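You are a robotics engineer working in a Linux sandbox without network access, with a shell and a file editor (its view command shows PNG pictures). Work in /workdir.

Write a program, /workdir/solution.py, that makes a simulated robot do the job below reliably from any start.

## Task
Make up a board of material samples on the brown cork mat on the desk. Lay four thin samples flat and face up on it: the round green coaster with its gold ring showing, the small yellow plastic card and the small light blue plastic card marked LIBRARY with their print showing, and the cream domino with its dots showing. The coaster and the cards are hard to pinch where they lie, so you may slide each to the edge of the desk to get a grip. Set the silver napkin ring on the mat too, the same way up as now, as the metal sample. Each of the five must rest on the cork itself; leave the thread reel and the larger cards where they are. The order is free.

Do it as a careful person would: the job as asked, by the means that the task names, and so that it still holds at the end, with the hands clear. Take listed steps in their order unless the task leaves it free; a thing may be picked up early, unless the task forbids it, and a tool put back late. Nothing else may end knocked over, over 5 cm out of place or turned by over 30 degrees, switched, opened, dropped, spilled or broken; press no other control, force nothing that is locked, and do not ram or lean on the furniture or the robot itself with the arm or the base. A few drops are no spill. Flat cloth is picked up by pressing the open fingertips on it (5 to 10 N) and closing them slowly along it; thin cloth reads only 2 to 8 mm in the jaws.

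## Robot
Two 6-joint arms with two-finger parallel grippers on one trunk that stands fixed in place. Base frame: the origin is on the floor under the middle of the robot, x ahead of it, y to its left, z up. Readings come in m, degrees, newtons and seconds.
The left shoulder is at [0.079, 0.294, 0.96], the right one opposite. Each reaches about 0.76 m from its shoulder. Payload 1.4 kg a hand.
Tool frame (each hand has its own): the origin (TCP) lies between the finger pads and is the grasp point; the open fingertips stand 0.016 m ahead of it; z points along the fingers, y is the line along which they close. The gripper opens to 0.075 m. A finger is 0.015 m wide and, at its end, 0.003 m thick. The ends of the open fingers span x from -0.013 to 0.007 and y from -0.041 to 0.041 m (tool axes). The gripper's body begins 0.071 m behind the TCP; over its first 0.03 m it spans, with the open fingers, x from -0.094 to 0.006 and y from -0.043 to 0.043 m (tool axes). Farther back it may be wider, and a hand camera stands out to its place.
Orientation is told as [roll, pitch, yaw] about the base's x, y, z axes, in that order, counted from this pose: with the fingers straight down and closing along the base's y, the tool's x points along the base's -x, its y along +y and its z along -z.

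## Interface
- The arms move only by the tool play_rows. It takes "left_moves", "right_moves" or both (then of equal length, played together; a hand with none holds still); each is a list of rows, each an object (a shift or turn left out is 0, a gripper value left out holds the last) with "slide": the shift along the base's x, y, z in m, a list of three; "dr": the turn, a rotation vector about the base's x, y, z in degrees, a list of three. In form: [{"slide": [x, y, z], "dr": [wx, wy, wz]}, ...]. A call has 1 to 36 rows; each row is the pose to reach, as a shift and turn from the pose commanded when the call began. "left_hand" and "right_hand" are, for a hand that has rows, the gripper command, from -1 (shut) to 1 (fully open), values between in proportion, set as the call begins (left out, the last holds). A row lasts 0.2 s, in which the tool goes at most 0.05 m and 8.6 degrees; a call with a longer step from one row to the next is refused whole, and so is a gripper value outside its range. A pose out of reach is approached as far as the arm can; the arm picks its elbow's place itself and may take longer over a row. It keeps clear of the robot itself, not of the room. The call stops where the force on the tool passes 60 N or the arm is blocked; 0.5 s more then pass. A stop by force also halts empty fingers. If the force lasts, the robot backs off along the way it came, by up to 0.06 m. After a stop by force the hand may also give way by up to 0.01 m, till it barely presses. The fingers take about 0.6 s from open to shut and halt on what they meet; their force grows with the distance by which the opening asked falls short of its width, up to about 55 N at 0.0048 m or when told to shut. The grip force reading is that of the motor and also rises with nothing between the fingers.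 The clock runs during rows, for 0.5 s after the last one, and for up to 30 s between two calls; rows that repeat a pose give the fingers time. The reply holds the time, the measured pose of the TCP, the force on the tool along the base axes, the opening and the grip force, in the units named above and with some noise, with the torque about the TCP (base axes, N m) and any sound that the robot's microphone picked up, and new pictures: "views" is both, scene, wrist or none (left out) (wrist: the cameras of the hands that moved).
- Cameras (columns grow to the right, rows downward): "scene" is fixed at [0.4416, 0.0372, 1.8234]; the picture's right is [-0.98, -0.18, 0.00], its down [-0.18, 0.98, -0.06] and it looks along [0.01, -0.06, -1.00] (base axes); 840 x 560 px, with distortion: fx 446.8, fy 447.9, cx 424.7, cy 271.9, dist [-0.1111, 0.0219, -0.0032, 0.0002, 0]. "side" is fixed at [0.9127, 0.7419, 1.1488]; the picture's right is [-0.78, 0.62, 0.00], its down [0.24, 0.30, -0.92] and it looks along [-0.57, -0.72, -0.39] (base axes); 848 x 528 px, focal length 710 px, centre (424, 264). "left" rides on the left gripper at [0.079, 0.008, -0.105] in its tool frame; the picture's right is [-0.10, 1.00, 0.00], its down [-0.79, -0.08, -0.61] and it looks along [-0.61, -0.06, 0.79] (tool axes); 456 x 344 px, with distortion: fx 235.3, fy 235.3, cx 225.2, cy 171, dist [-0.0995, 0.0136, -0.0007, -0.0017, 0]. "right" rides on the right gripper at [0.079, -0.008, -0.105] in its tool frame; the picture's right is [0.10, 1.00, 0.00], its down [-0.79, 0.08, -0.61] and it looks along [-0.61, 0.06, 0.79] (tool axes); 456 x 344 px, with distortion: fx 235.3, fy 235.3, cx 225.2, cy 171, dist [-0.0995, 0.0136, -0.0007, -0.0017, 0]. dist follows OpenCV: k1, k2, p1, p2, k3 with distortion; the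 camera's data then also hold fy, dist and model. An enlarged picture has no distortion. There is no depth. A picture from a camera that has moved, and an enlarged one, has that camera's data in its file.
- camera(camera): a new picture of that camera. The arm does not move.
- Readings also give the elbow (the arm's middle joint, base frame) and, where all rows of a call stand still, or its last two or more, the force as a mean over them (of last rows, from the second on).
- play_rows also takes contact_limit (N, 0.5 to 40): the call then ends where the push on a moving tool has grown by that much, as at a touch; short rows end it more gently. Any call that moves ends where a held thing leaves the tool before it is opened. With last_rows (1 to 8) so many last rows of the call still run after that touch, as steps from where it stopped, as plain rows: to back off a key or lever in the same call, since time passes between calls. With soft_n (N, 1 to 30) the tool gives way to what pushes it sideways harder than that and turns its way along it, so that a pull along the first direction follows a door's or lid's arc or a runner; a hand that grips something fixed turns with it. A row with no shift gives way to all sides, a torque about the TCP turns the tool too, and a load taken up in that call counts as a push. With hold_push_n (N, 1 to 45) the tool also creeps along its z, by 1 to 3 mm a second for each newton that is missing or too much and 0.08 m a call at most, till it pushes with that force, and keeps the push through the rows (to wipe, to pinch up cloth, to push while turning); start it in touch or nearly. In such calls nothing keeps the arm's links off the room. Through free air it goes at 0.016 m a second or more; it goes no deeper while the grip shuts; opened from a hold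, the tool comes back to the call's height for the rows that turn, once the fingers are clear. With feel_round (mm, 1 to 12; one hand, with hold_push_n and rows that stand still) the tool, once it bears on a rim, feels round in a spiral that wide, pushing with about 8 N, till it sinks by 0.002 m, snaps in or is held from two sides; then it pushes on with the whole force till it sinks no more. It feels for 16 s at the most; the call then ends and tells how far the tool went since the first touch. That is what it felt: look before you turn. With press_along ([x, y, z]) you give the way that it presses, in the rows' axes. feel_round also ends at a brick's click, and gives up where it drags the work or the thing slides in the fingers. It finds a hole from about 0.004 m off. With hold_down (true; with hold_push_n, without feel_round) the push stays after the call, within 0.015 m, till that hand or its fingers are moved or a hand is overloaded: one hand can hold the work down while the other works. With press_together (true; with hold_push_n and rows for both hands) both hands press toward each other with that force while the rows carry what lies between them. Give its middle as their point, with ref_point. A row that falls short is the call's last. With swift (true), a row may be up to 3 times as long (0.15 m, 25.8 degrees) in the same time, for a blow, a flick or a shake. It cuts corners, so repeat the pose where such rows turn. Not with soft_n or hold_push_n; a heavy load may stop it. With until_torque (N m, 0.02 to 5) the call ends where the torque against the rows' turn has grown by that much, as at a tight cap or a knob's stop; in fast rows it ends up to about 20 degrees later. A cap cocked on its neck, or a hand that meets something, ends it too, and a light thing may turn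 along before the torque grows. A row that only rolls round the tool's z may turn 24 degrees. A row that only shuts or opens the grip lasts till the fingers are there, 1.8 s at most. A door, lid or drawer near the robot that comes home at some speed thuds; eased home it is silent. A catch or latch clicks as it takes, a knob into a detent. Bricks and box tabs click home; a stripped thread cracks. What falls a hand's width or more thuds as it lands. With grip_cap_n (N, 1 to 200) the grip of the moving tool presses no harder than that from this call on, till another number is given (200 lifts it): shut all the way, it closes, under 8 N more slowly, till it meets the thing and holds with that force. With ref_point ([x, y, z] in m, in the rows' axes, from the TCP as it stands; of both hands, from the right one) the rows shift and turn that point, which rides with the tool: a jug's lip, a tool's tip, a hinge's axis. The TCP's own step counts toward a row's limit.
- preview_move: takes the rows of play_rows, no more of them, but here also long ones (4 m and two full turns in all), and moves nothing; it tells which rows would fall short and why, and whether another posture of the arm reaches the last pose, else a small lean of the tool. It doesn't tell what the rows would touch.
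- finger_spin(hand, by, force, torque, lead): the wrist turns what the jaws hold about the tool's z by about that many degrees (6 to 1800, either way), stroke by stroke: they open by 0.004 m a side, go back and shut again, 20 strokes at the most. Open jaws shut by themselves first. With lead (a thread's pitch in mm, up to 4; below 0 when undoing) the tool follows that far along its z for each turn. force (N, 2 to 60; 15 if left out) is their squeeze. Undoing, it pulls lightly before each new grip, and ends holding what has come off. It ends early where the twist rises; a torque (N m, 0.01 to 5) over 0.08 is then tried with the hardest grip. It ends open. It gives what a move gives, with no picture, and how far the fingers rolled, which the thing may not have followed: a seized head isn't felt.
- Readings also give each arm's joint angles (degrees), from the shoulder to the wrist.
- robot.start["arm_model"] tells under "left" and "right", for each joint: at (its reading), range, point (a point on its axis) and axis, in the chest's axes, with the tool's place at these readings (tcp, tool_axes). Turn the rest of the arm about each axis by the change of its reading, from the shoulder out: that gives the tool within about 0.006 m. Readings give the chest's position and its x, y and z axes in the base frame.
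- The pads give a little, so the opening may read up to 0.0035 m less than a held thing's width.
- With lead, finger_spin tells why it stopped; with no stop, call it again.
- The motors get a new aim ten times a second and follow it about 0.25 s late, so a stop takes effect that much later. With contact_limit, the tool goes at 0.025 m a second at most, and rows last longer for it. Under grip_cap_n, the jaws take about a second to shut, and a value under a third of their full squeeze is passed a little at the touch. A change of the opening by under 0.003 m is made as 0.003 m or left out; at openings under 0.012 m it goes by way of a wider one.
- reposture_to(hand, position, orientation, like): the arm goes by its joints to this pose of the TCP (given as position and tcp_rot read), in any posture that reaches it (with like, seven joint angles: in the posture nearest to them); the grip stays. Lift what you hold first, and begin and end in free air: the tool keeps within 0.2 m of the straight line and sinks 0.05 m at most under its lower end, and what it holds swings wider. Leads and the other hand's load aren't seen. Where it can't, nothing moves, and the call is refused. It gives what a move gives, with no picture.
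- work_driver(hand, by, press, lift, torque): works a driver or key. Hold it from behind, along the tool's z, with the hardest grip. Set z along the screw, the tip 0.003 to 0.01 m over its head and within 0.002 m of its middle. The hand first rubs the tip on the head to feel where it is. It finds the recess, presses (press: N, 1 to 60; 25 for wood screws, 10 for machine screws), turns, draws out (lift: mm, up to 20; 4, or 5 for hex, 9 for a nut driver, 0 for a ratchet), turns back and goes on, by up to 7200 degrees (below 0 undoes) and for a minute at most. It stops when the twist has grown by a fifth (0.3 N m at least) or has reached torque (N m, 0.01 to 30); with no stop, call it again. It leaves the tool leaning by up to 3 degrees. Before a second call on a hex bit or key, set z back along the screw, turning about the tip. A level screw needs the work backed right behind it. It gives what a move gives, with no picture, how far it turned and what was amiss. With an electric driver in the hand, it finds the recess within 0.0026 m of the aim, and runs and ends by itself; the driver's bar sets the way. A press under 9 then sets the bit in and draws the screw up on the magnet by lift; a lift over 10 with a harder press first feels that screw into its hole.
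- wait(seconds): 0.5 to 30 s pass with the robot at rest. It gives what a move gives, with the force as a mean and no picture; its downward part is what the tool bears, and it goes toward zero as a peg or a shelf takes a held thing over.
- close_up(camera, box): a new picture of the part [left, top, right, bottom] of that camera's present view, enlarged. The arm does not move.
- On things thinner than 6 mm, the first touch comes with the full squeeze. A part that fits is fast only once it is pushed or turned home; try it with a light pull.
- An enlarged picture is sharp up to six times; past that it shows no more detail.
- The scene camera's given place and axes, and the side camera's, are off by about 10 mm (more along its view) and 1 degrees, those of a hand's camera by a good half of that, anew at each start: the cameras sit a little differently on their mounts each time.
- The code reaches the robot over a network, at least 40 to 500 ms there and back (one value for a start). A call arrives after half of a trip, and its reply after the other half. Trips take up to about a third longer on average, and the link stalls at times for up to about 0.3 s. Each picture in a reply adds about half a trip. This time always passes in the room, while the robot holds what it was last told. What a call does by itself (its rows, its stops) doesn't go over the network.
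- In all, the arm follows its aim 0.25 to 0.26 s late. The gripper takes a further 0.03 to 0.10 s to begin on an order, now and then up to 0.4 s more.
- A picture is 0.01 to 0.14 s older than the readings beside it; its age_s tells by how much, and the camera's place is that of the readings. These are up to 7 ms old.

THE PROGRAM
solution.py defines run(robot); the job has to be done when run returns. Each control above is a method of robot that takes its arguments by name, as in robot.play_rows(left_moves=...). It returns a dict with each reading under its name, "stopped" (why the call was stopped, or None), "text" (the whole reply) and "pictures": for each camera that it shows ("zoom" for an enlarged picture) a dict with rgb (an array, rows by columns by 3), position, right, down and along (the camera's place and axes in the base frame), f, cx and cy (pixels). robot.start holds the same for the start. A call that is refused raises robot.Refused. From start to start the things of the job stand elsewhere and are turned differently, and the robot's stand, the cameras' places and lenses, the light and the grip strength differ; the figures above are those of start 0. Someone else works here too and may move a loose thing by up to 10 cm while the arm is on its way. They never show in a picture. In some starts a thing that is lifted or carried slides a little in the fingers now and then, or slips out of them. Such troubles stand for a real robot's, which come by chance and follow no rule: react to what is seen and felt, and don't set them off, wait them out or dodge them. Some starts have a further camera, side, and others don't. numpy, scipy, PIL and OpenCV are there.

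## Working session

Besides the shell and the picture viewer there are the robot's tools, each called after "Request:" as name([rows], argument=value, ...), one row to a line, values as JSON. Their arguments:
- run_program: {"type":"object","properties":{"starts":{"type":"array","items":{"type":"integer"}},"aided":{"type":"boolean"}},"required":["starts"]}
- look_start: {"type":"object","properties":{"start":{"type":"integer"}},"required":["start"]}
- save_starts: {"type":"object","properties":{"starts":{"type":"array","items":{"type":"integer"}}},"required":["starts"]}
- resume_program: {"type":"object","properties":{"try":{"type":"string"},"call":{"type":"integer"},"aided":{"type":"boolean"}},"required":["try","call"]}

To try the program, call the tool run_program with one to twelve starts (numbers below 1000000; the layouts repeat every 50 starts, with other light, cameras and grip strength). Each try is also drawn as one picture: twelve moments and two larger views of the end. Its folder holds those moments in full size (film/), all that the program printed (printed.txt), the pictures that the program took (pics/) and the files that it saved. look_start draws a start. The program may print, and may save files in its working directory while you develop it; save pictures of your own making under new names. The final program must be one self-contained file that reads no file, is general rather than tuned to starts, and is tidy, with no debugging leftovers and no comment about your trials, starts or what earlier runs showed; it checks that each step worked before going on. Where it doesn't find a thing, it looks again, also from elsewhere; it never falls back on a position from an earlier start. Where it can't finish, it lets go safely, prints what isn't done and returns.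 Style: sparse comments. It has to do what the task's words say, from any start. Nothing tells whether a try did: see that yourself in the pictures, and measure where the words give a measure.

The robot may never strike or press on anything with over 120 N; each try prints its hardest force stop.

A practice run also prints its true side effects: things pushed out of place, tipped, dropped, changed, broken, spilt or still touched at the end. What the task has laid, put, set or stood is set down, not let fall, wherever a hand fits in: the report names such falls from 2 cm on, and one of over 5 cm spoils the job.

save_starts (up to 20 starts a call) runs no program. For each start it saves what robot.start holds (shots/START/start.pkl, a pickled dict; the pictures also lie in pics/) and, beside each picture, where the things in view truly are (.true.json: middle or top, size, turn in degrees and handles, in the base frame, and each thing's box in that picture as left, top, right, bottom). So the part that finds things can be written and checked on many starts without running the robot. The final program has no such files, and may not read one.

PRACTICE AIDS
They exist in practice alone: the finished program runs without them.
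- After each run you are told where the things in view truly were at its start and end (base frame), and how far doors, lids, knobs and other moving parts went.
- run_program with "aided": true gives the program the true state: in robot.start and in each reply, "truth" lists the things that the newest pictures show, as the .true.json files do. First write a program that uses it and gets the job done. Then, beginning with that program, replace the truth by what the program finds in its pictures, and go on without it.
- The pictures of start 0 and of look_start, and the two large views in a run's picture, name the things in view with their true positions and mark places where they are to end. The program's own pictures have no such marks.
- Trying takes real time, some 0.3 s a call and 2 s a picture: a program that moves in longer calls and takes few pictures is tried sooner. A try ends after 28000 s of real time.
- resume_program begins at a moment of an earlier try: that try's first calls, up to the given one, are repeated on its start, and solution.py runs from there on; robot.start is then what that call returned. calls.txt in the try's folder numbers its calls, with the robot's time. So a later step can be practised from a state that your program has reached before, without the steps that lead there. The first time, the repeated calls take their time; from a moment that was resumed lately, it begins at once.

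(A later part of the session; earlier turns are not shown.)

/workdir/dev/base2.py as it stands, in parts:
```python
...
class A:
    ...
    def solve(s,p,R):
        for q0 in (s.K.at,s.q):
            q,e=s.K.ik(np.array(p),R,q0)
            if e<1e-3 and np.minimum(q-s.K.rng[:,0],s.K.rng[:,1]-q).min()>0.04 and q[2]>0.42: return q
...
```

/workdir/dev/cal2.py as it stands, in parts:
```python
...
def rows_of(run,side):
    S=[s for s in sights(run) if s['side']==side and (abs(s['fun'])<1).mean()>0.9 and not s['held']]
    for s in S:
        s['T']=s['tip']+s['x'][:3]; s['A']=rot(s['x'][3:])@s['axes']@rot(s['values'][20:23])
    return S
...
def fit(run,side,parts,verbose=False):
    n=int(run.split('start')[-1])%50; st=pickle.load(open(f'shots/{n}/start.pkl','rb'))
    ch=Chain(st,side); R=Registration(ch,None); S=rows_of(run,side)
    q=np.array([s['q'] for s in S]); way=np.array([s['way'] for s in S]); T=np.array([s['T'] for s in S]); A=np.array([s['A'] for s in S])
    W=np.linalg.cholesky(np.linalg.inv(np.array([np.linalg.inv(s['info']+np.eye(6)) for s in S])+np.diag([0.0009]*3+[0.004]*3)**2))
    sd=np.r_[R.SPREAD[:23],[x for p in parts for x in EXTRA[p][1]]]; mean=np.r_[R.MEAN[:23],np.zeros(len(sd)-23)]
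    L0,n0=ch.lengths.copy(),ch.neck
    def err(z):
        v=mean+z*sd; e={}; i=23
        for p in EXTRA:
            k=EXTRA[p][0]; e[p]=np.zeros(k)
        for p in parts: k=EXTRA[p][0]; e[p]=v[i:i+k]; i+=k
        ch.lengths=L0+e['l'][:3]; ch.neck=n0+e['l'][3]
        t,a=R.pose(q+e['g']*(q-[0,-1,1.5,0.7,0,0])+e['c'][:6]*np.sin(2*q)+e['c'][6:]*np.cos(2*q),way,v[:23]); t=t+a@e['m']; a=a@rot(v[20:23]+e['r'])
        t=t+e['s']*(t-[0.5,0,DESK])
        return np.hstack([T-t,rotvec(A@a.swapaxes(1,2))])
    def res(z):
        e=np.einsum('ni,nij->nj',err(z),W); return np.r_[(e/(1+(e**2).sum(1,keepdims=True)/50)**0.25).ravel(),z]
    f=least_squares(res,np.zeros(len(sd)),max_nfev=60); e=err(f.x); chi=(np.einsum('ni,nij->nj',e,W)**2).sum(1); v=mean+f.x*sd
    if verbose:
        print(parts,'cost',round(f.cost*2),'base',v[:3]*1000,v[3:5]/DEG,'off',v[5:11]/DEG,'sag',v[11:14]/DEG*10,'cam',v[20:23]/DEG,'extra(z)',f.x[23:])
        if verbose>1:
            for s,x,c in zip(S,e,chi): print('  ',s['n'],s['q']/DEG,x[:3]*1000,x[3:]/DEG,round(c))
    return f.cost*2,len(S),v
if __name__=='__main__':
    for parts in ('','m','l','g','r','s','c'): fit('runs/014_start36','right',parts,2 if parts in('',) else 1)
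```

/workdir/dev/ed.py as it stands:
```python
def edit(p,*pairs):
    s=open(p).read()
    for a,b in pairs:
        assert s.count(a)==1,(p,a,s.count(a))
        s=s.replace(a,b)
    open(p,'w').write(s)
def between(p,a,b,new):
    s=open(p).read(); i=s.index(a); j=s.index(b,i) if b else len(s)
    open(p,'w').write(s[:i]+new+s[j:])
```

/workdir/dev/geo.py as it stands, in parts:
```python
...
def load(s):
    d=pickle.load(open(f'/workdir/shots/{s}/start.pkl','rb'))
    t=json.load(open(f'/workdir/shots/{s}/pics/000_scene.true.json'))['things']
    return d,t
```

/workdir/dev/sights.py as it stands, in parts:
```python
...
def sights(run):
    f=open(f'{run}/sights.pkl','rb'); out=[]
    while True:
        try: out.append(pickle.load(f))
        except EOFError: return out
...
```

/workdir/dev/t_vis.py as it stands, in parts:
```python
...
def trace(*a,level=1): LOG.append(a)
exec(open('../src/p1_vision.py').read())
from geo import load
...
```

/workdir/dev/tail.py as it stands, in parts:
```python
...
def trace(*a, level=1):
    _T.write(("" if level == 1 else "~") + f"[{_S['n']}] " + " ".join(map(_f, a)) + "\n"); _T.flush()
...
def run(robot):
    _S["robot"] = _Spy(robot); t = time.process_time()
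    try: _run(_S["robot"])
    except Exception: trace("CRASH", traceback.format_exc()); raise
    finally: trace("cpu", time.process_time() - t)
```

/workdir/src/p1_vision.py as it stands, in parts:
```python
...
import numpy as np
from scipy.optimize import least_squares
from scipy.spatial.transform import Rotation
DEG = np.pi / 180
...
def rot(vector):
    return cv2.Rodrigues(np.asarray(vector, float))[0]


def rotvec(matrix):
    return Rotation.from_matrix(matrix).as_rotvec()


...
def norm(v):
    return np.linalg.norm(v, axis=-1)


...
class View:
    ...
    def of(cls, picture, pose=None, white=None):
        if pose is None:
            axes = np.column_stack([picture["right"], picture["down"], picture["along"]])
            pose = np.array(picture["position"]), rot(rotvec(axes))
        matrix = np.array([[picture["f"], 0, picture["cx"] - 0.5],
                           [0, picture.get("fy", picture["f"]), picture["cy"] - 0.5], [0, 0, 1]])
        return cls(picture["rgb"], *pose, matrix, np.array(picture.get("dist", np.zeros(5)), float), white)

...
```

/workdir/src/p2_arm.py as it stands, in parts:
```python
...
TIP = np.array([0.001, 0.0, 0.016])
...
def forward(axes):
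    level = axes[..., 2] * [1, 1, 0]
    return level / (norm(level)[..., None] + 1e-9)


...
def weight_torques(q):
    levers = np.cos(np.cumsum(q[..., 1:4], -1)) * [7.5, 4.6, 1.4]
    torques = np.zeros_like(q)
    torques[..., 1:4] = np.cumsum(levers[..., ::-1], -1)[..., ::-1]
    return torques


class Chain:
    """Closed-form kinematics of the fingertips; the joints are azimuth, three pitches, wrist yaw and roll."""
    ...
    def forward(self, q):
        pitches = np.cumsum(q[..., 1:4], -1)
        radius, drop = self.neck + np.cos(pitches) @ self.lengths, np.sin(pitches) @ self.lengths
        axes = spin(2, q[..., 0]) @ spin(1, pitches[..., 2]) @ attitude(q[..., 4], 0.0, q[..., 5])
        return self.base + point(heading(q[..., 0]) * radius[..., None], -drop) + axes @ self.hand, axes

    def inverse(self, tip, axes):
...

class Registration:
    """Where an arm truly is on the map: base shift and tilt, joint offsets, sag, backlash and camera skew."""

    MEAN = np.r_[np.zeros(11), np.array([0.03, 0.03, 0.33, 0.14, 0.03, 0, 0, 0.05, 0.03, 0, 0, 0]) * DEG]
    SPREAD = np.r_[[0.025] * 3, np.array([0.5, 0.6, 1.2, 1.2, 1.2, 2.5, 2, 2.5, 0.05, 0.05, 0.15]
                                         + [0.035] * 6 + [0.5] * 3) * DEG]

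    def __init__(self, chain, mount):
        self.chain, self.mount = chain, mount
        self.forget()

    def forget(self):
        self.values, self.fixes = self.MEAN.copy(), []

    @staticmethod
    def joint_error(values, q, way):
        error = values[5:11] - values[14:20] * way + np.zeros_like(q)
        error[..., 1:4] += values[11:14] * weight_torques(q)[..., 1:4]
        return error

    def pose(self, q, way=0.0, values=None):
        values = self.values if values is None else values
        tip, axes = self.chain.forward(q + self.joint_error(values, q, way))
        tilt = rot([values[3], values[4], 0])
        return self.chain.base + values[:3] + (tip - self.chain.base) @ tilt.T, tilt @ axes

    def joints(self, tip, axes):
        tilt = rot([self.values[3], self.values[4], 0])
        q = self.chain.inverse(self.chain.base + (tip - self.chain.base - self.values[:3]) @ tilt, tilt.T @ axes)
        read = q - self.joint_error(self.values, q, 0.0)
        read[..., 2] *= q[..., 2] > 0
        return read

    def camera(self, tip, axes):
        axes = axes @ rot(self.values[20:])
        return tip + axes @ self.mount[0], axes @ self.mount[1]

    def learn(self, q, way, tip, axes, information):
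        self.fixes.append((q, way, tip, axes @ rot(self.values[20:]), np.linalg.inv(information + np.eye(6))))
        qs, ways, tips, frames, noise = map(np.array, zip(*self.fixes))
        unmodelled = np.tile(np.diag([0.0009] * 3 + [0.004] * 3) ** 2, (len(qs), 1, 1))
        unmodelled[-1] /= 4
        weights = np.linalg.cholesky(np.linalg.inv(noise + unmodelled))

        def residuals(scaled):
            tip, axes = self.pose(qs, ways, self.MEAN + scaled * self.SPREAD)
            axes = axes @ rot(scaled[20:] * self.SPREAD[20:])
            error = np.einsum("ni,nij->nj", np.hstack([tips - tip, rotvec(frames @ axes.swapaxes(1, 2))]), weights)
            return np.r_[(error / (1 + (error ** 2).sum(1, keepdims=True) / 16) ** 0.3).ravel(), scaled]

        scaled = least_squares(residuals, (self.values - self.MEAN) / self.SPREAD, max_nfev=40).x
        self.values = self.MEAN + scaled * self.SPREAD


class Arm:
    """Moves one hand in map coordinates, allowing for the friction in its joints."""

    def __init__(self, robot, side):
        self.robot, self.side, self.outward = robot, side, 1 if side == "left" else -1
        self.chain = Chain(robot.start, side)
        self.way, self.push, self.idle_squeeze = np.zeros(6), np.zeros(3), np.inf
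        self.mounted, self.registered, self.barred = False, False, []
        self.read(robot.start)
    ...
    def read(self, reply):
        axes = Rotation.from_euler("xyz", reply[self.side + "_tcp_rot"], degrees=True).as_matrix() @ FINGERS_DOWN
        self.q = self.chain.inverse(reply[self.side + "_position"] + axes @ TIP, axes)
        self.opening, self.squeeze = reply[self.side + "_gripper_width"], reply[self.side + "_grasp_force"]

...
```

```bash
cd /workdir && nproc && cat > dev/cal3.py <<'EOF'
exec(open('dev/cal2.py').read().split("if __name__")[0])
def skew(v): return np.array([[0,-v[2],v[1]],[v[2],0,-v[0]],[-v[1],v[0],0]])
def load_arm(run,side):
    n=int(run.split('start')[-1])%50; st=pickle.load(open(f'shots/{n}/start.pkl','rb'))
    ch=Chain(st,side); R=Registration(ch,None); S=rows_of(run,side)
    S=[s for i,s in enumerate(S) if all(abs(s['q']-t['q']).max()>4*DEG for t in S[:i]) and abs(s['x'][:3]).max()<0.04]
    q=np.array([s['q'] for s in S]); way=np.array([s['way'] for s in S]); T=np.array([s['T'] for s in S]); A=np.array([s['A'] for s in S])
    v=fit(run,side,'')[2][:23]
    def pose(v):
        t,a=R.pose(q,way,v); return t,a@rot(v[20:])
    t,a=pose(v); e=np.hstack([T-t,rotvec(A@a.swapaxes(1,2))])
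    J=np.stack([np.hstack([pose(v+d)[0]-t,rotvec(pose(v+d)[1]@a.swapaxes(1,2))])/1e-5 for d in 1e-5*np.eye(23)],-1)
    return dict(run=run,side=side,q=q,way=way,t=t,a=a,y=e+J@(v-R.MEAN[:23]),J=J,N=np.array([np.linalg.inv(s['info']+np.eye(6)) for s in S]),n=[s['n'] for s in S],v=v,base=ch.base)
if __name__=='__main__':
    D=[load_arm(r,s) for r in sorted(glob.glob('runs/014_*')) for s in ('left','right')]
    pickle.dump(D,open('dev/cal3.pkl','wb'))
EOF
python3 dev/cal3.py; cat > dev/cal4.py <<'EOF'
exec(open('dev/cal3.py').read().split("\nif __name__")[0])
D=pickle.load(open('dev/cal3.pkl','rb'))
def evid(d,cols,um=(0.0009,0.004)):
    M=np.concatenate([d['J']*Registration.SPREAD[:23]]+cols,-1)
    C=d['N']+np.diag([um[0]]*3+[um[1]]*3)**2; W=np.linalg.cholesky(np.linalg.inv(C))
    Mw=np.einsum('nij,nik->njk',W,M); yw=np.einsum('nij,ni->nj',W,d['y']); w=np.ones(len(yw))
    for _ in range(8):
        H=np.eye(M.shape[-1])+np.einsum('n,nij,nik->jk',w,Mw,Mw); x=np.linalg.solve(H,np.einsum('n,nij,ni->j',w,Mw,yw))
        chi=((yw-Mw@x)**2).sum(1); w=(10+6)/(10+chi)
    return (16*np.log1p(chi/10)).sum()+x@x+np.linalg.slogdet(H)[1]+np.linalg.slogdet(C*1e6)[1].sum(),x,chi
def joint(d,f,sd): return d['J'][:,:,5:11]*(f*sd)[:,None,:]
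if __name__=='__main__':
    base=np.array([evid(d,[])[0] for d in D])
    for d in D: print(d['run'][-2:],d['side'][0],len(d['q']),np.median(evid(d,[])[2]).round(1),d['v'][:3]*1000,d['v'][5:11]/DEG)
    def show(name,f):
        e=np.array([evid(d,f(d))[0] for d in D])-base; print(name,round(e.sum()),e.round().astype(int))
    for k in (1,2,3,4,6,8,10,14): show(f'sin{k}',lambda d:[joint(d,g(k*d['q']),0.3*DEG) for g in (np.sin,np.cos)])
    show('mount',lambda d:[np.concatenate([d['a'],0*d['a']],1)*0.003])
    show('scale',lambda d:[np.concatenate([d['t']-[.5,0,.8],0*d['t']],1)[...,None]*0.01])
    show('jointnoise',lambda d:[joint(d,np.eye(len(d['q']))[:,i:i+1]*np.ones(6),0.2*DEG) for i in range(len(d['q']))])
EOF
python3 dev/cal4.py
```

```text
2
12 l 11 1.3 [-30.1 -13.9  -5.3] [-0.4 -0.4  0.7 -2.4  1.2 -1.5]
12 r 12 2.6 [-31.3 -15.5  -5. ] [ 0.1  0.5  0.1 -1.8 -1.  -0.6]
18 l 11 2.4 [ 6.2 22.6 -1.5] [-1.3 -0.1  0.   0.4  0.4 -6. ]
18 r 12 1.7 [ 5.6 14.5 -4.5] [-0.5  0.8 -1.4  4.4 -1.2 -1.4]
19 l 7 2.0 [-10.6  -7.8  -0.8] [ 0.3  0.6 -0.7  0.2  1.3 -0.8]
19 r 14 4.0 [ -3.8 -11.2  -3.4] [ 1.  -1.   0.5 -0.7 -1.3  2.7]
20 l 10 1.5 [-4.6 10.6 -0.9] [-0.1  0.9  0.4  0.3 -1.9  1.9]
20 r 13 2.6 [-33.8   5.1  -3.6] [-1.2 -0.7  0.2 -4.5  1.8  4.4]
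21 l 11 1.9 [ 11.4 -16.1   4.7] [-0.1 -0.5  0.9  1.5 -0.4  4.7]
21 r 13 2.7 [  3.4 -17.8   8.7] [ 0.3  1.   0.1  0.1 -1.1  3.2]
22 l 9 2.5 [ -0.2 -12.7   4.7] [-0.5  0.5  0.2 -2.1 -1.4  1.3]
22 r 12 2.0 [ -4.3 -19.3   2.3] [-0.7  0.7  0.2 -1.2  0.6  2.3]
23 l 11 2.5 [-4.6  2.6 -0.5] [-0.4  0.6 -0.4 -1.5  1.6 -2.2]
23 r 12 3.9 [16.4 -0.6 -4.2] [ 0.3  0.   0.5  2.5 -0.5 -0.9]
24 l 11 2.2 [-11.3  21.    6.4] [-0.5 -0.1  0.3 -2.6 -0.   0.3]
24 r 12 1.9 [ 1.7 16.1  7.2] [-0.6  1.1 -0.2  1.6  0.3 -0.8]
29 l 12 2.6 [ 4.4 -4.5  4.6] [ 0.7  0.5 -0.5  3.2  0.6  2. ]
29 r 12 12.7 [16.6 -6.6  4. ] [ 0.9  0.9 -0.1  4.8  0.6 -0.3]
33 l 11 58.3 [-39.8  -0.6   6.5] [-0.3  0.1  1.  -4.3 -1.  -5.2]
33 r 13 1.8 [-5.2 -3.6 -2.3] [-0.3 -0.4  0.7  2.3 -0.6 -0.6]
34 l 12 1.1 [-16.7  12.1  -0.6] [-1.   0.6  0.2 -3.   1.9 -0.8]
34 r 13 4.0 [-8.2 12.9 -4. ] [-0.4 -0.7  0.5  0.1 -1.3  0.6]
36 l 11 2.4 [-10.7   7.7   2.6] [-0.3  0.4 -0.  -1.7 -0.4  1.7]
36 r 14 18.3 [ 9.   9.6 -3.3] [-2.2  0.3 -0.   7.6  1.4 -0.6]
sin1 70 [  7   7   7   3   3   3   8   5   7   2   6   9   9   6   8   6   8  -5 -21   2   6   6   7 -30]
sin2 161 [ 13  13  14   9   5   9  15  11  15   8  10  15  15  12  16  14  13 -21 -28   9  14  13  15 -47]
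sin3 286 [ 20  19  19  13   7  19  19  16  19  14  13  21  15  17  22  18  15 -20 -28  17  18  17  21 -26]
sin4 338 [ 22  20  22  15  10  25  21  22  19  14  17  26  14  17  25  21  16 -19 -24  16  18  18  21 -19]
sin6 413 [ 23  19  17  23  13  27  21  13  15  17  16  28  19  18  21  25  16   3   3  16  25  21  25 -12]
sin8 370 [ 24  26  23  22  11  16  17  15  18  17  19  27  17  13  22  29  19 -14 -18  22  27  21  26 -29]
sin10 362 [ 23  27  20  16   9  13  17  26  22  22  15  30  20  17  25  27  24  -6 -36  17  25  18  25 -34]
sin14 412 [ 22  27  22  17  12  20  22  22  12  23  19  29  16  24  27  26  19 -23 -18  22  25  20  25   0]
mount -458 [ -11  -18    0   -6   -2  -28   -3  -11   -4  -32  -11   -9  -14  -28  -10   -3   -2   -7 -207   -8  -11  -20  -13   -1]
scale -13 [  3   2   2   2   1   1   2   3   2   2  -1   3   2   2   1   2   2  -7   0   3   3   3   2 -46]
jointnoise 322 [ 24  24  23  18   6  12  19  19  17  17  11  30  18  17  26  28  15 -33 -35  23  32  21  19 -29]
```

```bash
cd /workdir && cat > /tmp/t.py <<'EOF'
exec(open('dev/cal4.py').read().split("\nif __name__")[0])
mount=lambda d,s=0.003:[np.concatenate([d['a'],0*d['a']],1)*s]
base=np.array([evid(d,mount(d))[0] for d in D])
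def show(name,f):
    e=np.array([evid(d,mount(d)+f(d))[0] for d in D])-base; print(name,round(e.sum()),e.round().astype(int))
show('rotonly',lambda d:[d['J'][:,:,5:11]*np.r_[0,0,0,1,1,1][:,None]*1*DEG])
def lin(d): 
    x=d['t']-[.5,0,.8]; return [np.eye(6)[None,:,:3]*x[:,i,None,None]*0.03 for i in range(3)]
show('linear',lin)
def gp(d,L,sd,key):
    x=key(d); K=np.exp(-(norm(x[:,None]-x)/L)**2/2)+1e-6*np.eye(len(x)); C=np.linalg.cholesky(K)
    return [np.eye(6)[None,:,:3]*C[:,i,None,None]*sd for i in range(len(x))]
for L in (0.03,0.08,0.15,0.3): show(f'gp{L}',lambda d:gp(d,L,0.006,lambda d:d['t']))
for d in D:
    T=open(d['run']+'/trace.txt').read(); m=re.findall(r'mount '+d['side']+r' (.*)',T)
    pr=[float(re.findall(r'pressed \[(.*)\]',x)[0].split()[2]) for x in T.split('SLIDE')[1:] if d['side'] in x[:22] and 'pressed' in x.split('survey')[0]]
    e,x,chi=evid(d,mount(d,0.01)); print(d['run'][-2:],d['side'][0],np.median(chi).round(1),x[-3:]*10,'cam',x[20:23]*.5,m[-1],np.array(pr))
EOF
python3 /tmp/t.py
```

```text
rotonly 145 [6 4 4 4 2 9 6 6 7 7 5 6 4 9 7 6 8 3 4 8 8 8 7 8]
linear 405 [ 23  20  16  16  11  17  22  20  19  27  18  27  24  26  21  21  22  10  10  23  30  24  23 -65]
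gp0.03 1405 [ 73  81  61  41  22  89  57  79  53  92  51  90  71  85  67  78  54 -19  49  78  88  77  69 -80]
gp0.08 1207 [ 66  72  54  34  19  80  49  72  48  82  45  83  61  73  60  71  49 -27  40  70  76  68  61 -96]
gp0.15 783 [  47   48   36   20   13   53   34   50   32   58   31   64   42   50   42   49   34  -33   26   48   53   49   44 -108]
gp0.3 351 [ 23  21  14  12   6  20  17  22  14  30  14  33  21  26  19  21  15 -10   9  20  28  25  21 -72]
12 l 0.9 [ 1.9 -0.2 -1.6] cam [ 0.3  0.1 -0. ] [-4.93 -1.27 -1.15] 0.0012 [0.4]
12 r 0.9 [ 1.9  0.2 -2.6] cam [-0.1  0.1 -0. ] [-4.21 -0.41  0.91] 0.0002 [2.  1.1]
18 l 1.6 [ 1.2 -0.2 -1.6] cam [-1.  -0.5 -0.2] [1.88 6.29 1.35] 0.0036 [-0.2]
18 r 1.0 [ 1.1 -0.6 -4.1] cam [ 0.  0. -0.] [ 1.35 -1.52 -6.96] 0.0007 [0.5 0.2]
19 l 0.8 [ 1.8  0.6 -3.4] cam [-0.2  0.2 -0. ] [ 7.64  1.73 -4.59] 0.0009 [1.]
19 r 2.0 [ 1.9  0.1 -3.7] cam [0.5 0.6 0.1] [1.88 2.21 0.94] 0.0007 [1.3 0.9 0.8]
20 l 0.9 [ 1.8  0.5 -2.7] cam [ 0.  -0.2  0.1] [-6.05  2.12  0.4 ] 0.0008 [0.2]
20 r 2.0 [ 2.4  0.  -2.3] cam [-0.   0.3  0.2] [  9.51   4.44 -11.92] 0.0006 [1.6 1.2]
21 l 2.3 [ 1.1  0.5 -2.9] cam [0.1 0.2 0.2] [ 0.2   0.89 -1.45] 0.001 [0.3]
21 r 1.5 [ 2.3 -0.4 -3. ] cam [0.1 0.3 0.1] [-3.4  -4.81  3.23] 0.0012 [0.8 0.9]
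22 l 1.4 [ 2.   0.  -2.9] cam [ 0.2 -0.1  0.1] [-1.41 -6.35 -2.34] 0.0015 [0.6]
22 r 1.0 [ 1.5  0.  -2.1] cam [-0.2  0.   0.1] [ 1.36 -1.1  -0.19] 0.0019 [2.1 1.3]
23 l 1.0 [ 1.9 -0.2 -2.4] cam [-0.1  0.  -0.1] [-0.57 -5.15  3.92] 0.0006 [-0.1  0.1]
23 r 1.2 [ 2.1 -0.9 -2.6] cam [-0.2 -0.6 -0. ] [-5.    5.11  7.31] 0.0029 [ 0.5 -0.5]
24 l 1.4 [ 2.1 -0.1 -1.9] cam [-0.2  0.4  0. ] [-1.45  1.99 -2.94] 0.0002 [-0.4]
24 r 1.4 [ 1.6 -0.4 -1.2] cam [ 0.5  0.3 -0. ] [ 2.39 -0.78 -2.94] 0.0005 [0.1 0.2]
29 l 1.6 [ 1.6 -0.1 -1. ] cam [-0.3 -0.   0.1] [ 0.37 -2.83  5.22] 0.002 [-0.3 -0.1]
29 r 4.6 [ 2.9 -0.7 -4.1] cam [ 0.1 -0.3 -0. ] [-1.06  1.37  1.36] 0.0028 [-1.  -1.  -0.8  0.1 -0.8]
33 l 1.3 [ 10.   -3.2 -16.8] cam [ 0.5 -0.7 -0.1] [-8.38  3.74  7.51] 0.0047 [11.  10.5  9.9]
33 r 1.6 [ 1.5  0.  -2.3] cam [ 0.1  0.4 -0. ] [0.56 3.76 6.71] 0.0008 [0.5 0.1]
34 l 0.7 [ 2.2  0.6 -2.7] cam [ 0.1 -0.2 -0. ] [-0.93 -2.2   1.53] 0.0017 [0.9 0.6 0.3 0.4 0.7 0.6 0.6 0.4 0.6 0.4 0.4 0.7 0.6 0.6 0.5 0.6 0.7 0.5 0.6 0.5 0.5 0.6 0.6 0.6 0.6 0.7 1.  0.7 0.7 0.7 0.6 0.8 0.7]
34 r 1.5 [ 2.  -0.4 -2.4] cam [0.  0.4 0. ] [-0.86 -0.41  7.37] 0.0007 [1.  0.7]
36 l 1.0 [ 1.7  0.3 -2.3] cam [ 0.1 -0.2  0.1] [-10.    -4.65   7.49] 0.0004 [0.4]
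36 r 10.6 [ 1.4 -0.2 -3.6] cam [0.1 0.4 0. ] [-4.54 -0.96  1.96] 0.0008 [-8.2 -7.  -8.  -1.4]
```

```bash
cd /workdir && cat > /tmp/t.py <<'EOF'
exec(open('dev/cal4.py').read().split("\nif __name")[0])
for idx in (23,17,7,18):
  d=D[idx]; print(d['run'],d['side'])
  C=d['N']+np.diag([0.0009]*3+[0.004]*3)**2; W=np.linalg.cholesky(np.linalg.inv(C))
  sd=np.r_[Registration.SPREAD[:23],[0.01 if idx==18 else 0.001]*3,[0.03]*3,0.01]
  for mode in ('none','cap','tanh','clip'):
    best=None
    for seed in range(6):
      def err(z):
        v=z*sd; e=d['J'][:,:,5:20]@(v[5:20]+Registration.MEAN[5:20]); rest=d['J']@v[:23]-e
        lever=np.cross(e[:,3:],d['a']@TIP); p=e[:,:3]-lever+v[26:29]; cap=0.015+v[29]; n=norm(p)[:,None]
        p={'none':p,'cap':p*np.minimum(1,cap/n),'tanh':p*np.tanh(n/cap)*cap/n,'clip':np.clip(p,-cap,cap)}[mode]
        global P; P=p
        return d['y']-rest-np.hstack([p+lever+d['a']@(v[23:26]+[.0019,0,-.0025]),e[:,3:]])
      z0=np.zeros(30); z0[:23]=(d['v']-Registration.MEAN)/Registration.SPREAD
      e=d['J'][:,:3,5:20]@d['v'][5:20]; z0[26:29]=-e.mean(0)/0.03+np.random.default_rng(seed).normal(size=3)*0.4; z0[:3]-=z0[26:29]*.03/.025; z0[29]=1
      f=least_squares(lambda z:np.r_[np.einsum('ni,nij->nj',err(z),W).ravel(),z],z0)
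      if best is None or f.cost<best.cost: best=f
    v=best.x*sd; err(best.x); print(' ',mode,round(best.cost*2),'m',v[:3]*1000,'off',v[5:11]/DEG,'b',v[26:29]*1000,'cap',round(15+v[29]*1000,1),norm(P)*1000)
EOF
python3 /tmp/t.py
```

```text
runs/014_start36 right
  none 408 m [ 6.4  2.3 -5.3] off [-1.4 -1.  -0.5  9.   1.3  0.2] b [ 9.2  3.3 -7.6] cap 15.0 [26.  31.7 27.9 25.3 21.6 17.6 28.3 24.5 28.1 28.5 28.6 27.9 25.2 13.4]
  cap 405 m [  5.7  -1.5 -15.7] off [-1.5 -1.2 -0.5  9.1  1.3  0.2] b [10.1  7.6  1.9] cap 25.1 [21.4 21.  25.1 25.1 17.  22.5 23.9 20.7 18.4 25.1 22.7 21.7 21.9 23.4]
  tanh 434 m [ -3.6  -7.7 -15.7] off [-1.4 -1.5 -0.1  9.   1.4  0.2] b [20.3 13.9  3.3] cap 51.1 [11.6 18.6 24.3 28.6 16.  20.3 12.4 14.6 13.9 14.5 11.5 10.6 14.4 29.2]
  clip 405 m [  3.1  -0.2 -19.7] off [-1.5 -1.1 -0.4  9.   1.4  0.2] b [12.6  5.8  6.9] cap 21.5 [21.9 18.1 26.6 25.3 12.9 23.4 22.8 17.6 17.3 23.5 21.  20.6 19.7 26.1]
runs/014_start29 right
  none 190 m [ 8.2 -2.2  0. ] off [ 1.   0.4 -0.3  5.5  0.6 -0.5] b [11.7 -3.1  0.1] cap 15.0 [18.7 21.9 12.3 15.6 18.1 14.6 16.1 10.8 17.9 14.7 11.  19.4]
  cap 182 m [-9.1 -4.2 -6.4] off [ 0.9  0.7 -1.   5.8  0.7 -1.2] b [28.5 -0.7  6.4] cap 20.0 [11.4 17.4 20.  20.  20.  15.8  6.5 20.   8.2  7.2 20.   8.8]
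  tanh 196 m [-2.8 -1.2 -8.7] off [ 0.9  0.1 -0.3  5.7  0.6 -0.6] b [23.8 -3.7  8.1] cap 28.7 [10.5 13.9 14.4 16.1 14.   9.5  2.4 15.7  3.7  0.4 15.8  6.1]
  clip 160 m [-4.6 -1.9 -4.1] off [ 1.1  0.7 -1.   6.1  0.6 -0.5] b [25.  -4.3  3.6] cap 12.4 [13.4 16.6 15.9 18.5 18.9 12.8  6.7 14.3  9.5  5.9 14.2 11.7]
runs/014_start20 right
  none 39 m [-12.7   2.   -1.8] off [-1.2 -0.8  0.  -4.2  1.8  4.3] b [-18.3   2.9  -2.6] cap 15.0 [16.4 19.  15.7 11.3  9.8  5.9  7.1 13.6  4.7 11.4  2.1 22.   9.7]
  cap 37 m [-17.8   9.7   5.5] off [-1.3 -0.7 -0.1 -4.2  1.8  4.2] b [-13.6  -4.6 -10.2] cap 16.9 [16.9  7.9  9.  14.3 16.7 14.6  6.   6.3  7.5 13.7 10.1 16.9 11.3]
  tanh 41 m [-21.3   4.5   1.3] off [-1.2 -0.5 -0.1 -4.3  1.8  4.2] b [-10.3   0.6  -4.7] cap 24.4 [13.4 13.3  8.9 10.3 10.3 12.1  8.4 12.4  7.7  8.1  8.3 13.6  7.8]
  clip 38 m [-14.9   2.2  -1.8] off [-1.2 -0.7  0.  -4.2  1.8  4.2] b [-16.2   3.1  -2.6] cap 15.6 [15.6 18.2 14.1 10.3  8.7  6.9  6.9 13.6  4.4  9.9  2.4 19.   8.5]
runs/014_start33 left
  none 37 m [-10.9  -0.   -0.9] off [-0.2  0.  -0.6 -3.2 -1.  -3. ] b [-15.7  -0.   -1.3] cap 15.0 [ 6.2 11.7 11.5  1.5  4.9  4.6 15.5 12.4  6.5  2.9  7.4]
  cap 37 m [-12.   -0.5  -2.1] off [-0.2  0.  -0.6 -3.2 -1.  -3. ] b [-14.7   0.4  -0.1] cap 14.6 [ 6.6 11.4 10.9  2.8  4.4  2.9 14.6 11.1  6.3  1.9  6.8]
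  tanh 38 m [-18.4  -0.5  -1.2] off [-0.2  0.2 -0.8 -3.2 -1.  -3. ] b [-9.   0.  -0.4] cap 21.0 [ 6.6 11.   8.9  8.3  7.4  5.3 12.   9.7  8.1  6.8  4.6]
  clip 37 m [-10.9  -0.   -0.9] off [-0.2  0.  -0.6 -3.2 -1.  -3. ] b [-15.7  -0.   -1.3] cap 15.0 [ 6.2 11.7 11.5  1.5  4.9  4.6 15.5 12.4  6.5  2.9  7.4]
```

```bash
cd /workdir && ls runs/*/sights.pkl | cut -d/ -f2 | tr '\n' ' '; cat > /tmp/t.py <<'EOF'
exec(open('dev/cal3.py').read().split("\nif __name")[0])
D=pickle.load(open('dev/cal3.pkl','rb'))[:24]
for r in sorted(glob.glob('runs/010_*')+glob.glob('runs/009_*')+glob.glob('runs/008_*')):
    if not os.path.exists(r+'/sights.pkl') or r.endswith('start12'): continue
    for s in ('left','right'):
        try: D.append(load_arm(r,s))
        except Exception as e: print(r,e)
pickle.dump(D,open('dev/cal3.pkl','wb'))
exec(open('dev/cal4.py').read().split("\nif __name")[0])
for d in D[24:]:
    e,x,chi=evid(d,[np.concatenate([d['a'],0*d['a']],1)*0.01]); print(d['run'][-2:],d['side'][0],len(chi),np.median(chi).round(1),chi.max().round(),x[-3:]*10,d['v'][5:11]/DEG)
EOF
python3 /tmp/t.py
```

```text
010_start10 010_start11 010_start12 010_start13 010_start14 010_start15 010_start16 010_start17 011_start12 012_start11 013_start11 013_start12 013_start16 014_start12 014_start18 014_start19 014_start20 014_start21 014_start22 014_start23 014_start24 014_start29 014_start33 014_start34 014_start36 10 l 8 0.7 2.0 [ 1.5 -0.3 -3.6] [ 0.6  0.   0.5  3.1 -0.7 -1.6]
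10 r 14 1.9 11.0 [ 1.6 -0.5 -2.9] [ 0.4  0.2 -0.4 -0.7  1.1  1.3]
11 l 8 1.1 4.0 [ 2.1 -0.5 -2.1] [ 1.3  0.7 -0.2  4.1 -2.4 -4. ]
11 r 11 2.6 7.0 [ 1.4 -0.1 -3.9] [ 0.8  0.1  0.5  2.4  1.5 -0.5]
13 l 7 0.6 4.0 [ 2.6 -0.7 -2.7] [-0.4  0.   0.4 -4.   0.6 -0.8]
13 r 12 1.6 5.0 [ 2.   0.7 -1.9] [ 0.2  0.   0.  -0.9 -1.4  2.4]
14 l 9 1.4 5.0 [ 1.6  0.3 -2.9] [-0.   0.3  0.2  0.6 -3.3  1.8]
14 r 10 0.7 5.0 [ 1.6 -0.8 -3.1] [-0.5 -0.3 -0.1  0.2 -1.2  2.8]
15 l 9 1.1 3.0 [ 2.2  0.7 -3.1] [-1.1 -0.3  0.4  2.1  2.3 -0.4]
15 r 9 1.3 4.0 [ 2.  -0.  -2.9] [-1.   0.4 -0.2 -1.8  2.5 -1.4]
16 l 8 1.0 4.0 [ 1.8 -0.1 -3.5] [-1.8 -0.1  0.4 -0.8  1.4 -3.7]
16 r 11 1.0 7.0 [ 1.3 -1.2 -4.8] [-1.7  0.3 -0.3 -1.1  2.1 -1.3]
17 l 11 1.8 10.0 [0.5 0.5 0.1] [-0.6  0.2  0.5  3.1 -1.3 -2. ]
17 r 13 0.9 4.0 [ 1.9  0.1 -3.4] [-1.4  0.5  0.1 -1.6  2.1 -0.7]
```

```bash
cd /workdir && cp -r src /tmp/src_014 && cat > /tmp/e2.py <<'EOF'
exec(open('dev/ed.py').read())
s=open('src/p2_arm.py').read()
a=s.index('class Registration:'); b=s.index('class Arm:')
s=s[:a]+'''class Registration:
    """Where an arm and its camera truly are on the map.

    The values are base shift and tilt, joint offsets, sag, backlash, and the camera's skew and shift.
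    A smooth warp takes up what they don't explain.
    """

    MEAN = np.r_[np.zeros(11), np.array([0.03, 0.03, 0.33, 0.14, 0.03, 0, 0, 0.05, 0.03]) * DEG, np.zeros(6)]
    SPREAD = np.r_[[0.025] * 3, np.array([0.5, 0.6, 1.2, 0.8, 0.8, 3, 2, 3, 0.05, 0.05, 0.15]
                                         + [0.035] * 6 + [0.5] * 3) * DEG, [0.006] * 3]

    def __init__(self, chain, mount):
        self.chain, self.mount = chain, mount
        self.forget()

    def forget(self):
        self.values, self.fixes = self.MEAN.copy(), []
        self.knots = self.pulls = np.zeros((0, 3))

    @staticmethod
    def joint_error(values, q, way):
        error = values[5:11] - values[14:20] * way + np.zeros_like(q)
        error[..., 1:4] += values[11:14] * weight_torques(q)[..., 1:4]
        return error

    def nearness(self, tip):
        return np.exp(-0.5 * (norm(tip[..., None, :] - self.knots) / WARP_L) ** 2)

    def unwarped(self, q, way, values):
        tip, axes = self.chain.forward(q + self.joint_error(values, q, way))
        tilt = rot([values[3], values[4], 0])
        return self.chain.base + values[:3] + (tip - self.chain.base) @ tilt.T, tilt @ axes

    def pose(self, q, way=0.0):
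        tip, axes = self.unwarped(q, way, self.values)
        return tip + self.nearness(tip + self.nearness(tip) @ self.pulls) @ self.pulls, axes

    def joints(self, tip, axes):
        tilt = rot([self.values[3], self.values[4], 0])
        tip = tip - self.nearness(tip) @ self.pulls - self.values[:3]
        q = self.chain.inverse(self.chain.base + (tip - self.chain.base) @ tilt, tilt.T @ axes)
        read = q - self.joint_error(self.values, q, 0.0)
        read[..., 2] *= q[..., 2] > 0
        return read

    def camera(self, tip, axes, values=None):
        skew, shift = (self.values if values is None else values)[20:].reshape(2, 3)
        return tip + axes @ (self.mount[0] + shift), axes @ rot(skew) @ self.mount[1]

    def learn(self, q, way, origin, axes, covariance):
        """Refits to one more measured camera pose, with as much warp as the poses give evidence of."""
        self.fixes.append((q, way, origin, axes, covariance))
        qs, ways, origins, frames, noise = map(np.array, zip(*self.fixes))
        ahead = -(self.mount[0] + self.values[23:]) @ self.mount[1]
        self.knots = origins + frames @ ahead

        def errors(values):
            origin, axes = self.camera(*self.unwarped(qs, ways, values), values)
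            return np.hstack([self.knots - origin - axes @ ahead, rotvec(frames @ axes.swapaxes(1, 2))]).ravel()

        def solve(warp):
            field = warp ** 2 * np.kron(self.nearness(self.knots), np.diag([1, 1, 1, 0, 0, 0]))
            scatter = np.tile(np.diag([WHITE + SHARE * warp] * 3 + [WHITE_R] * 3) ** 2, (len(qs), 1, 1))
            scatter[-1] /= 4
            doubt = np.ones(len(qs))
            for _ in range(4):
                loose = (noise + scatter) * doubt[:, None, None]
                total = slopes @ slopes.T + field + block_diag(*loose)
                weights = np.linalg.solve(total, error).reshape(-1, 6)
                doubt = 1 + doubt * np.einsum("ni,nij,nj->n", weights, loose, weights) / 20
            return error @ weights.ravel() + np.linalg.slogdet(total)[1], warp, weights

        for _ in range(2):
            error = errors(self.values)
            slopes = np.column_stack([error - errors(self.values + step) for step in np.diag(self.SPREAD) / 100]) * 100
            error += slopes @ ((self.values - self.MEAN) / self.SPREAD)
            _, warp, weights = min(map(solve, WARPS))
            self.values = self.MEAN + self.SPREAD * (weights.ravel() @ slopes)
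        self.pulls = warp ** 2 * weights[:, :3]
        self.warp = warp  #D


WARP_L, WHITE, SHARE, WHITE_R, WARPS = 0.15, 0.0006, 0.1, 0.003, (0.0003, 0.002, 0.006)


'''+s[b:]
open('src/p2_arm.py','w').write(s)
edit('src/p1_vision.py',('from scipy.optimize','from scipy.linalg import block_diag\nfrom scipy.optimize'))
EOF
python3 /tmp/e2.py; cat dev/lib.py; cat > dev/cal5.py <<'EOF'
exec(open('dev/sights.py').read()); np.set_printoptions(precision=1,suppress=True,linewidth=230)
ARMS=[]
for run in sorted(glob.glob('runs/01[04]_*')):
    if run.endswith('010_start12'): continue
    st=pickle.load(open(f"shots/{int(run.split('start')[-1])}/start.pkl",'rb'))
    for side in ('left','right'):
        S=[s for s in sights(run) if s['side']==side and (abs(s['fun'])<1).mean()>0.85 and abs(s['x'][:3]).max()<0.04 and not(run.endswith('11') and s['n']>410) and not (run.endswith('34') and s['n']>330)]
        for s in S:
            s['T']=s['tip']+s['x'][:3]; s['A']=rot(s['x'][3:])@s['axes']@rot(s['values'][20:23])
        ARMS.append((run,side,Arm(type('R',(),{'start':st}),side).model,S))
def seq(R,S):
    R.forget(); pre,post=[],[]
    for i,s in enumerate(S):
        o,a=s['T']+s['A']@s['mount'][0],s['A']@s['mount'][1]
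        def err():
            c,f=R.camera(*R.pose(s['q'],s['way'])); return s['T']-(c-f@s['mount'][1].T@s['mount'][0])
        if i>=8: pre.append(err())
        R.learn(s['q'],s['way'],o,a,np.linalg.inv(s['info']+np.eye(6)))
        if i==8: t,x=R.pose(s['q'],s['way']); tipdiff=(s['T']-t)@x
        if i>=8: post.append(err())
    sd=np.array([np.sqrt(np.diag(np.linalg.inv(s['info']+np.eye(6)))[:3].max()) for s in S[8:]])
    return np.array(pre)*1000,np.array(post)*1000,tipdiff*1000 if len(S)>8 else np.full(3,np.nan),sd*1000
if __name__=='__main__':
    for run,side,R,S in ARMS:
        if len(S)<9: continue
        pre,post,td,sd=seq(R,S); print(run[-2:],side[0],R.warp,'tip',td-[1.9,0,-2.5],'pre',norm(pre).round().astype(int),'post',norm(post).round().astype(int))
EOF
python3 dev/cal5.py
```

```text
import pickle,sys,glob,numpy as np
np.set_printoptions(precision=2,suppress=True,linewidth=200)
exec(''.join(l for f in sorted(glob.glob('/workdir/src/p?_*.py')) for l in open(f)))
def trace(*a,level=1):
    if VERBOSE>=level: print(*a)
VERBOSE=0
def moves(run):
    f=open(f'/workdir/runs/{run}/moves.pkl','rb'); out=[]
    while True:
        try: out.append(pickle.load(f))
        except EOFError: return out
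def start_of(s): return pickle.load(open(f'/workdir/shots/{s}/start.pkl','rb'))
def jac(c,q):
    t0,a0=c.forward(q); t,a=c.forward(q+1e-5*np.eye(6))
    return np.hstack([t-t0,rotvec(a@a0.T)]).T/1e-5
10 l 0.0003 tip [ 1.  -0.3 -3.2] pre [6 2] post [3 1]
10 r 0.0003 tip [-0.5 -0.1 -2.7] pre [1 1 6 0 1 1 1 2 2 5] post [0 0 1 0 0 0 0 1 1 4]
11 l 0.0003 tip [-0.2 -0.4 -0. ] pre [1 2] post [0 1]
11 r 0.0003 tip [-0.7  0.  -2.3] pre [0 1 1 0 1 3 1 1 1 3 2] post [0 0 0 0 1 1 1 1 1 3 2]
13 r 0.0003 tip [ 0.1  0.5 -0.9] pre [2 1 5 2 1 1] post [0 0 3 1 0 0]
14 l 0.0003 tip [-0.3  0.1 -1.4] pre [ 0  2  4  5 12] post [ 0  1  4  5 12]
14 r 0.0003 tip [ 0.4 -0.8 -2.4] pre [0 1 0 3 3 1 1 2 2] post [0 0 0 1 3 0 0 1 0]
15 l 0.0003 tip [ 0.   0.1 -0.7] pre [1 2 8] post [0 0 8]
15 r 0.0003 tip [ 0.5 -0.2 -1.3] pre [1 0 4 1 1 2 2] post [0 0 2 1 1 1 1]
16 l 0.0003 tip [-0.4  1.3 -0.8] pre [2 1 1 6 1 1 1 2] post [1 1 1 6 1 1 1 2]
16 r 0.0003 tip [-0.5 -0.8 -2.7] pre [ 1  0  3  2  1  0 35  2 23 20  4] post [ 0  0  1  1  0  0 35  1 22 20  4]
17 l 0.0003 tip [-1.4  0.4  0.8] pre [5 4 4 9] post [0 1 0 9]
17 r 0.0003 tip [-0.   0.5 -2.5] pre [2 4 3 1 0 1 2] post [0 1 2 0 0 1 1]
12 l 0.0003 tip [-0.4 -0.3 -1.1] pre [2 6 3 1 1] post [0 2 1 1 0]
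12 r 0.0003 tip [-0.3 -0.1 -2.9] pre [2 5 2 1 1 2 1] post [0 1 1 1 1 1 0]
18 l 0.0003 tip [-1.   0.1  0. ] pre [2 2 1 1 0] post [1 1 0 1 0]
18 r 0.002 tip [-0.4 -0.5 -2.6] pre [ 1  4  2  1 14 10  2  2] post [ 0  1  1  0 11  4  1  0]
19 r 0.0003 tip [-0.3  0.2 -3.7] pre [2 6 2 2 0 1 2 2 1] post [0 1 1 1 0 0 1 1 0]
20 l 0.0003 tip [-0.2  0.3 -1.6] pre [1 2 3 2] post [0 1 1 1]
20 r 0.0003 tip [ 0.5  0.7 -1. ] pre [1 6 2 1 2 2 3] post [0 2 1 0 1 1 2]
21 l 0.0003 tip [-1.1  0.4 -0.3] pre [1 5 2 2 2] post [1 4 0 1 1]
21 r 0.0003 tip [ 0.4 -0.2 -2.1] pre [1 4 2 1 3 1 1] post [0 1 1 1 2 1 0]
22 l 0.0003 tip [ 0.1 -0.  -0.1] pre [2 1 2 1] post [0 1 1 1]
22 r 0.0003 tip [-0.4  0.5 -1.1] pre [1 2 1 0 1 2 2] post [1 1 1 0 0 1 1]
23 l 0.0003 tip [-0.5  0.2 -1.4] pre [1 1 3 4 1] post [0 1 1 4 0]
23 r 0.0003 tip [-0.1 -1.2 -1.8] pre [2 3 2 1 1 1 0] post [1 0 1 0 1 1 0]
24 l 0.0003 tip [ 0.1 -0.  -0.8] pre [1 4 2 1] post [0 2 0 1]
24 r 0.0003 tip [-0.4 -0.5 -0.1] pre [1 3 2 2 1 3 0] post [0 1 0 1 1 2 0]
29 l 0.0003 tip [ 0.3 -0.5  1.6] pre [3 1 2 3 2 1] post [0 0 1 1 1 1]
29 r 0.006 tip [ 0.7 -0.5  2.4] pre [ 2 10  1  4  8  5  1  3  1  7  6] post [1 0 0 0 0 1 1 0 1 3 2]
33 l 0.0003 tip [  8.4  -2.4 -13.4] pre [1 2 0 1 3 3 3 1] post [1 1 0 0 2 1 2 0]
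33 r 0.0003 tip [-0.8  0.1 -2.6] pre [1 6 2 1 0 1 1 2 1] post [0 2 1 1 0 1 1 2 0]
34 l 0.0003 tip [ 0.3  1.  -0.5] pre [1 1 1 0 0 1 1 2 0] post [0 0 0 0 0 0 1 1 0]
34 r 0.0003 tip [-0.3 -0.5 -1.2] pre [3 3 2 1 0 1 1 4 1] post [0 1 1 0 0 1 1 4 1]
36 l 0.0003 tip [ 0.7  1.8 -0.3] pre [4 3 2 2 1 1 2] post [1 1 0 1 1 0 1]
36 r 0.006 tip [-0.7 -2.5  2. ] pre [ 4  1  6  1  4 10 20  3  1  2  4  2  9  3] post [2 1 0 0 1 0 3 2 1 1 1 1 1 0]
```

```bash
cd /workdir && for k in domino ring; do grep -h "there? $k" runs/014_*/trace.txt runs/010_*/trace.txt | sed -E 's/.*there\? [a-z]+ //' | python3 -c "
import sys
print(' '.join('None' if 'None' in l else '(%.0f,%.0f)'%tuple(map(float,l.strip()[1:-1].split())) for l in sys.stdin))"; done
```

```text
(2,-2) (0,-1) (2,-1) (2,2) (1,-0) (2,-2) (2,-3) (3,-2) (3,-2) (2,2) (1,1) (2,2) (1,0) (-0,1) (4,-0) (1,-3) (2,-1) (1,-1) None None (1,-3)
None (1,1) (1,1) (1,0) (1,1) (0,2) (-2,3) (-1,0) (-1,1) (1,-1) (2,-2) (-1,0) (0,-1) (1,0) (0,0) (1,0) (1,0) (2,0) (3,0) (4,0) (3,0) (2,1) None (1,1) (1,0) (0,2) (-1,1) (3,0) (4,1) (0,0) (1,1) (2,0) (1,0) (1,0) (2,1) (0,1) (2,0) (4,0) (10,-1) (5,0) (10,0) (0,1) (1,1) (0,0) (0,1)
```

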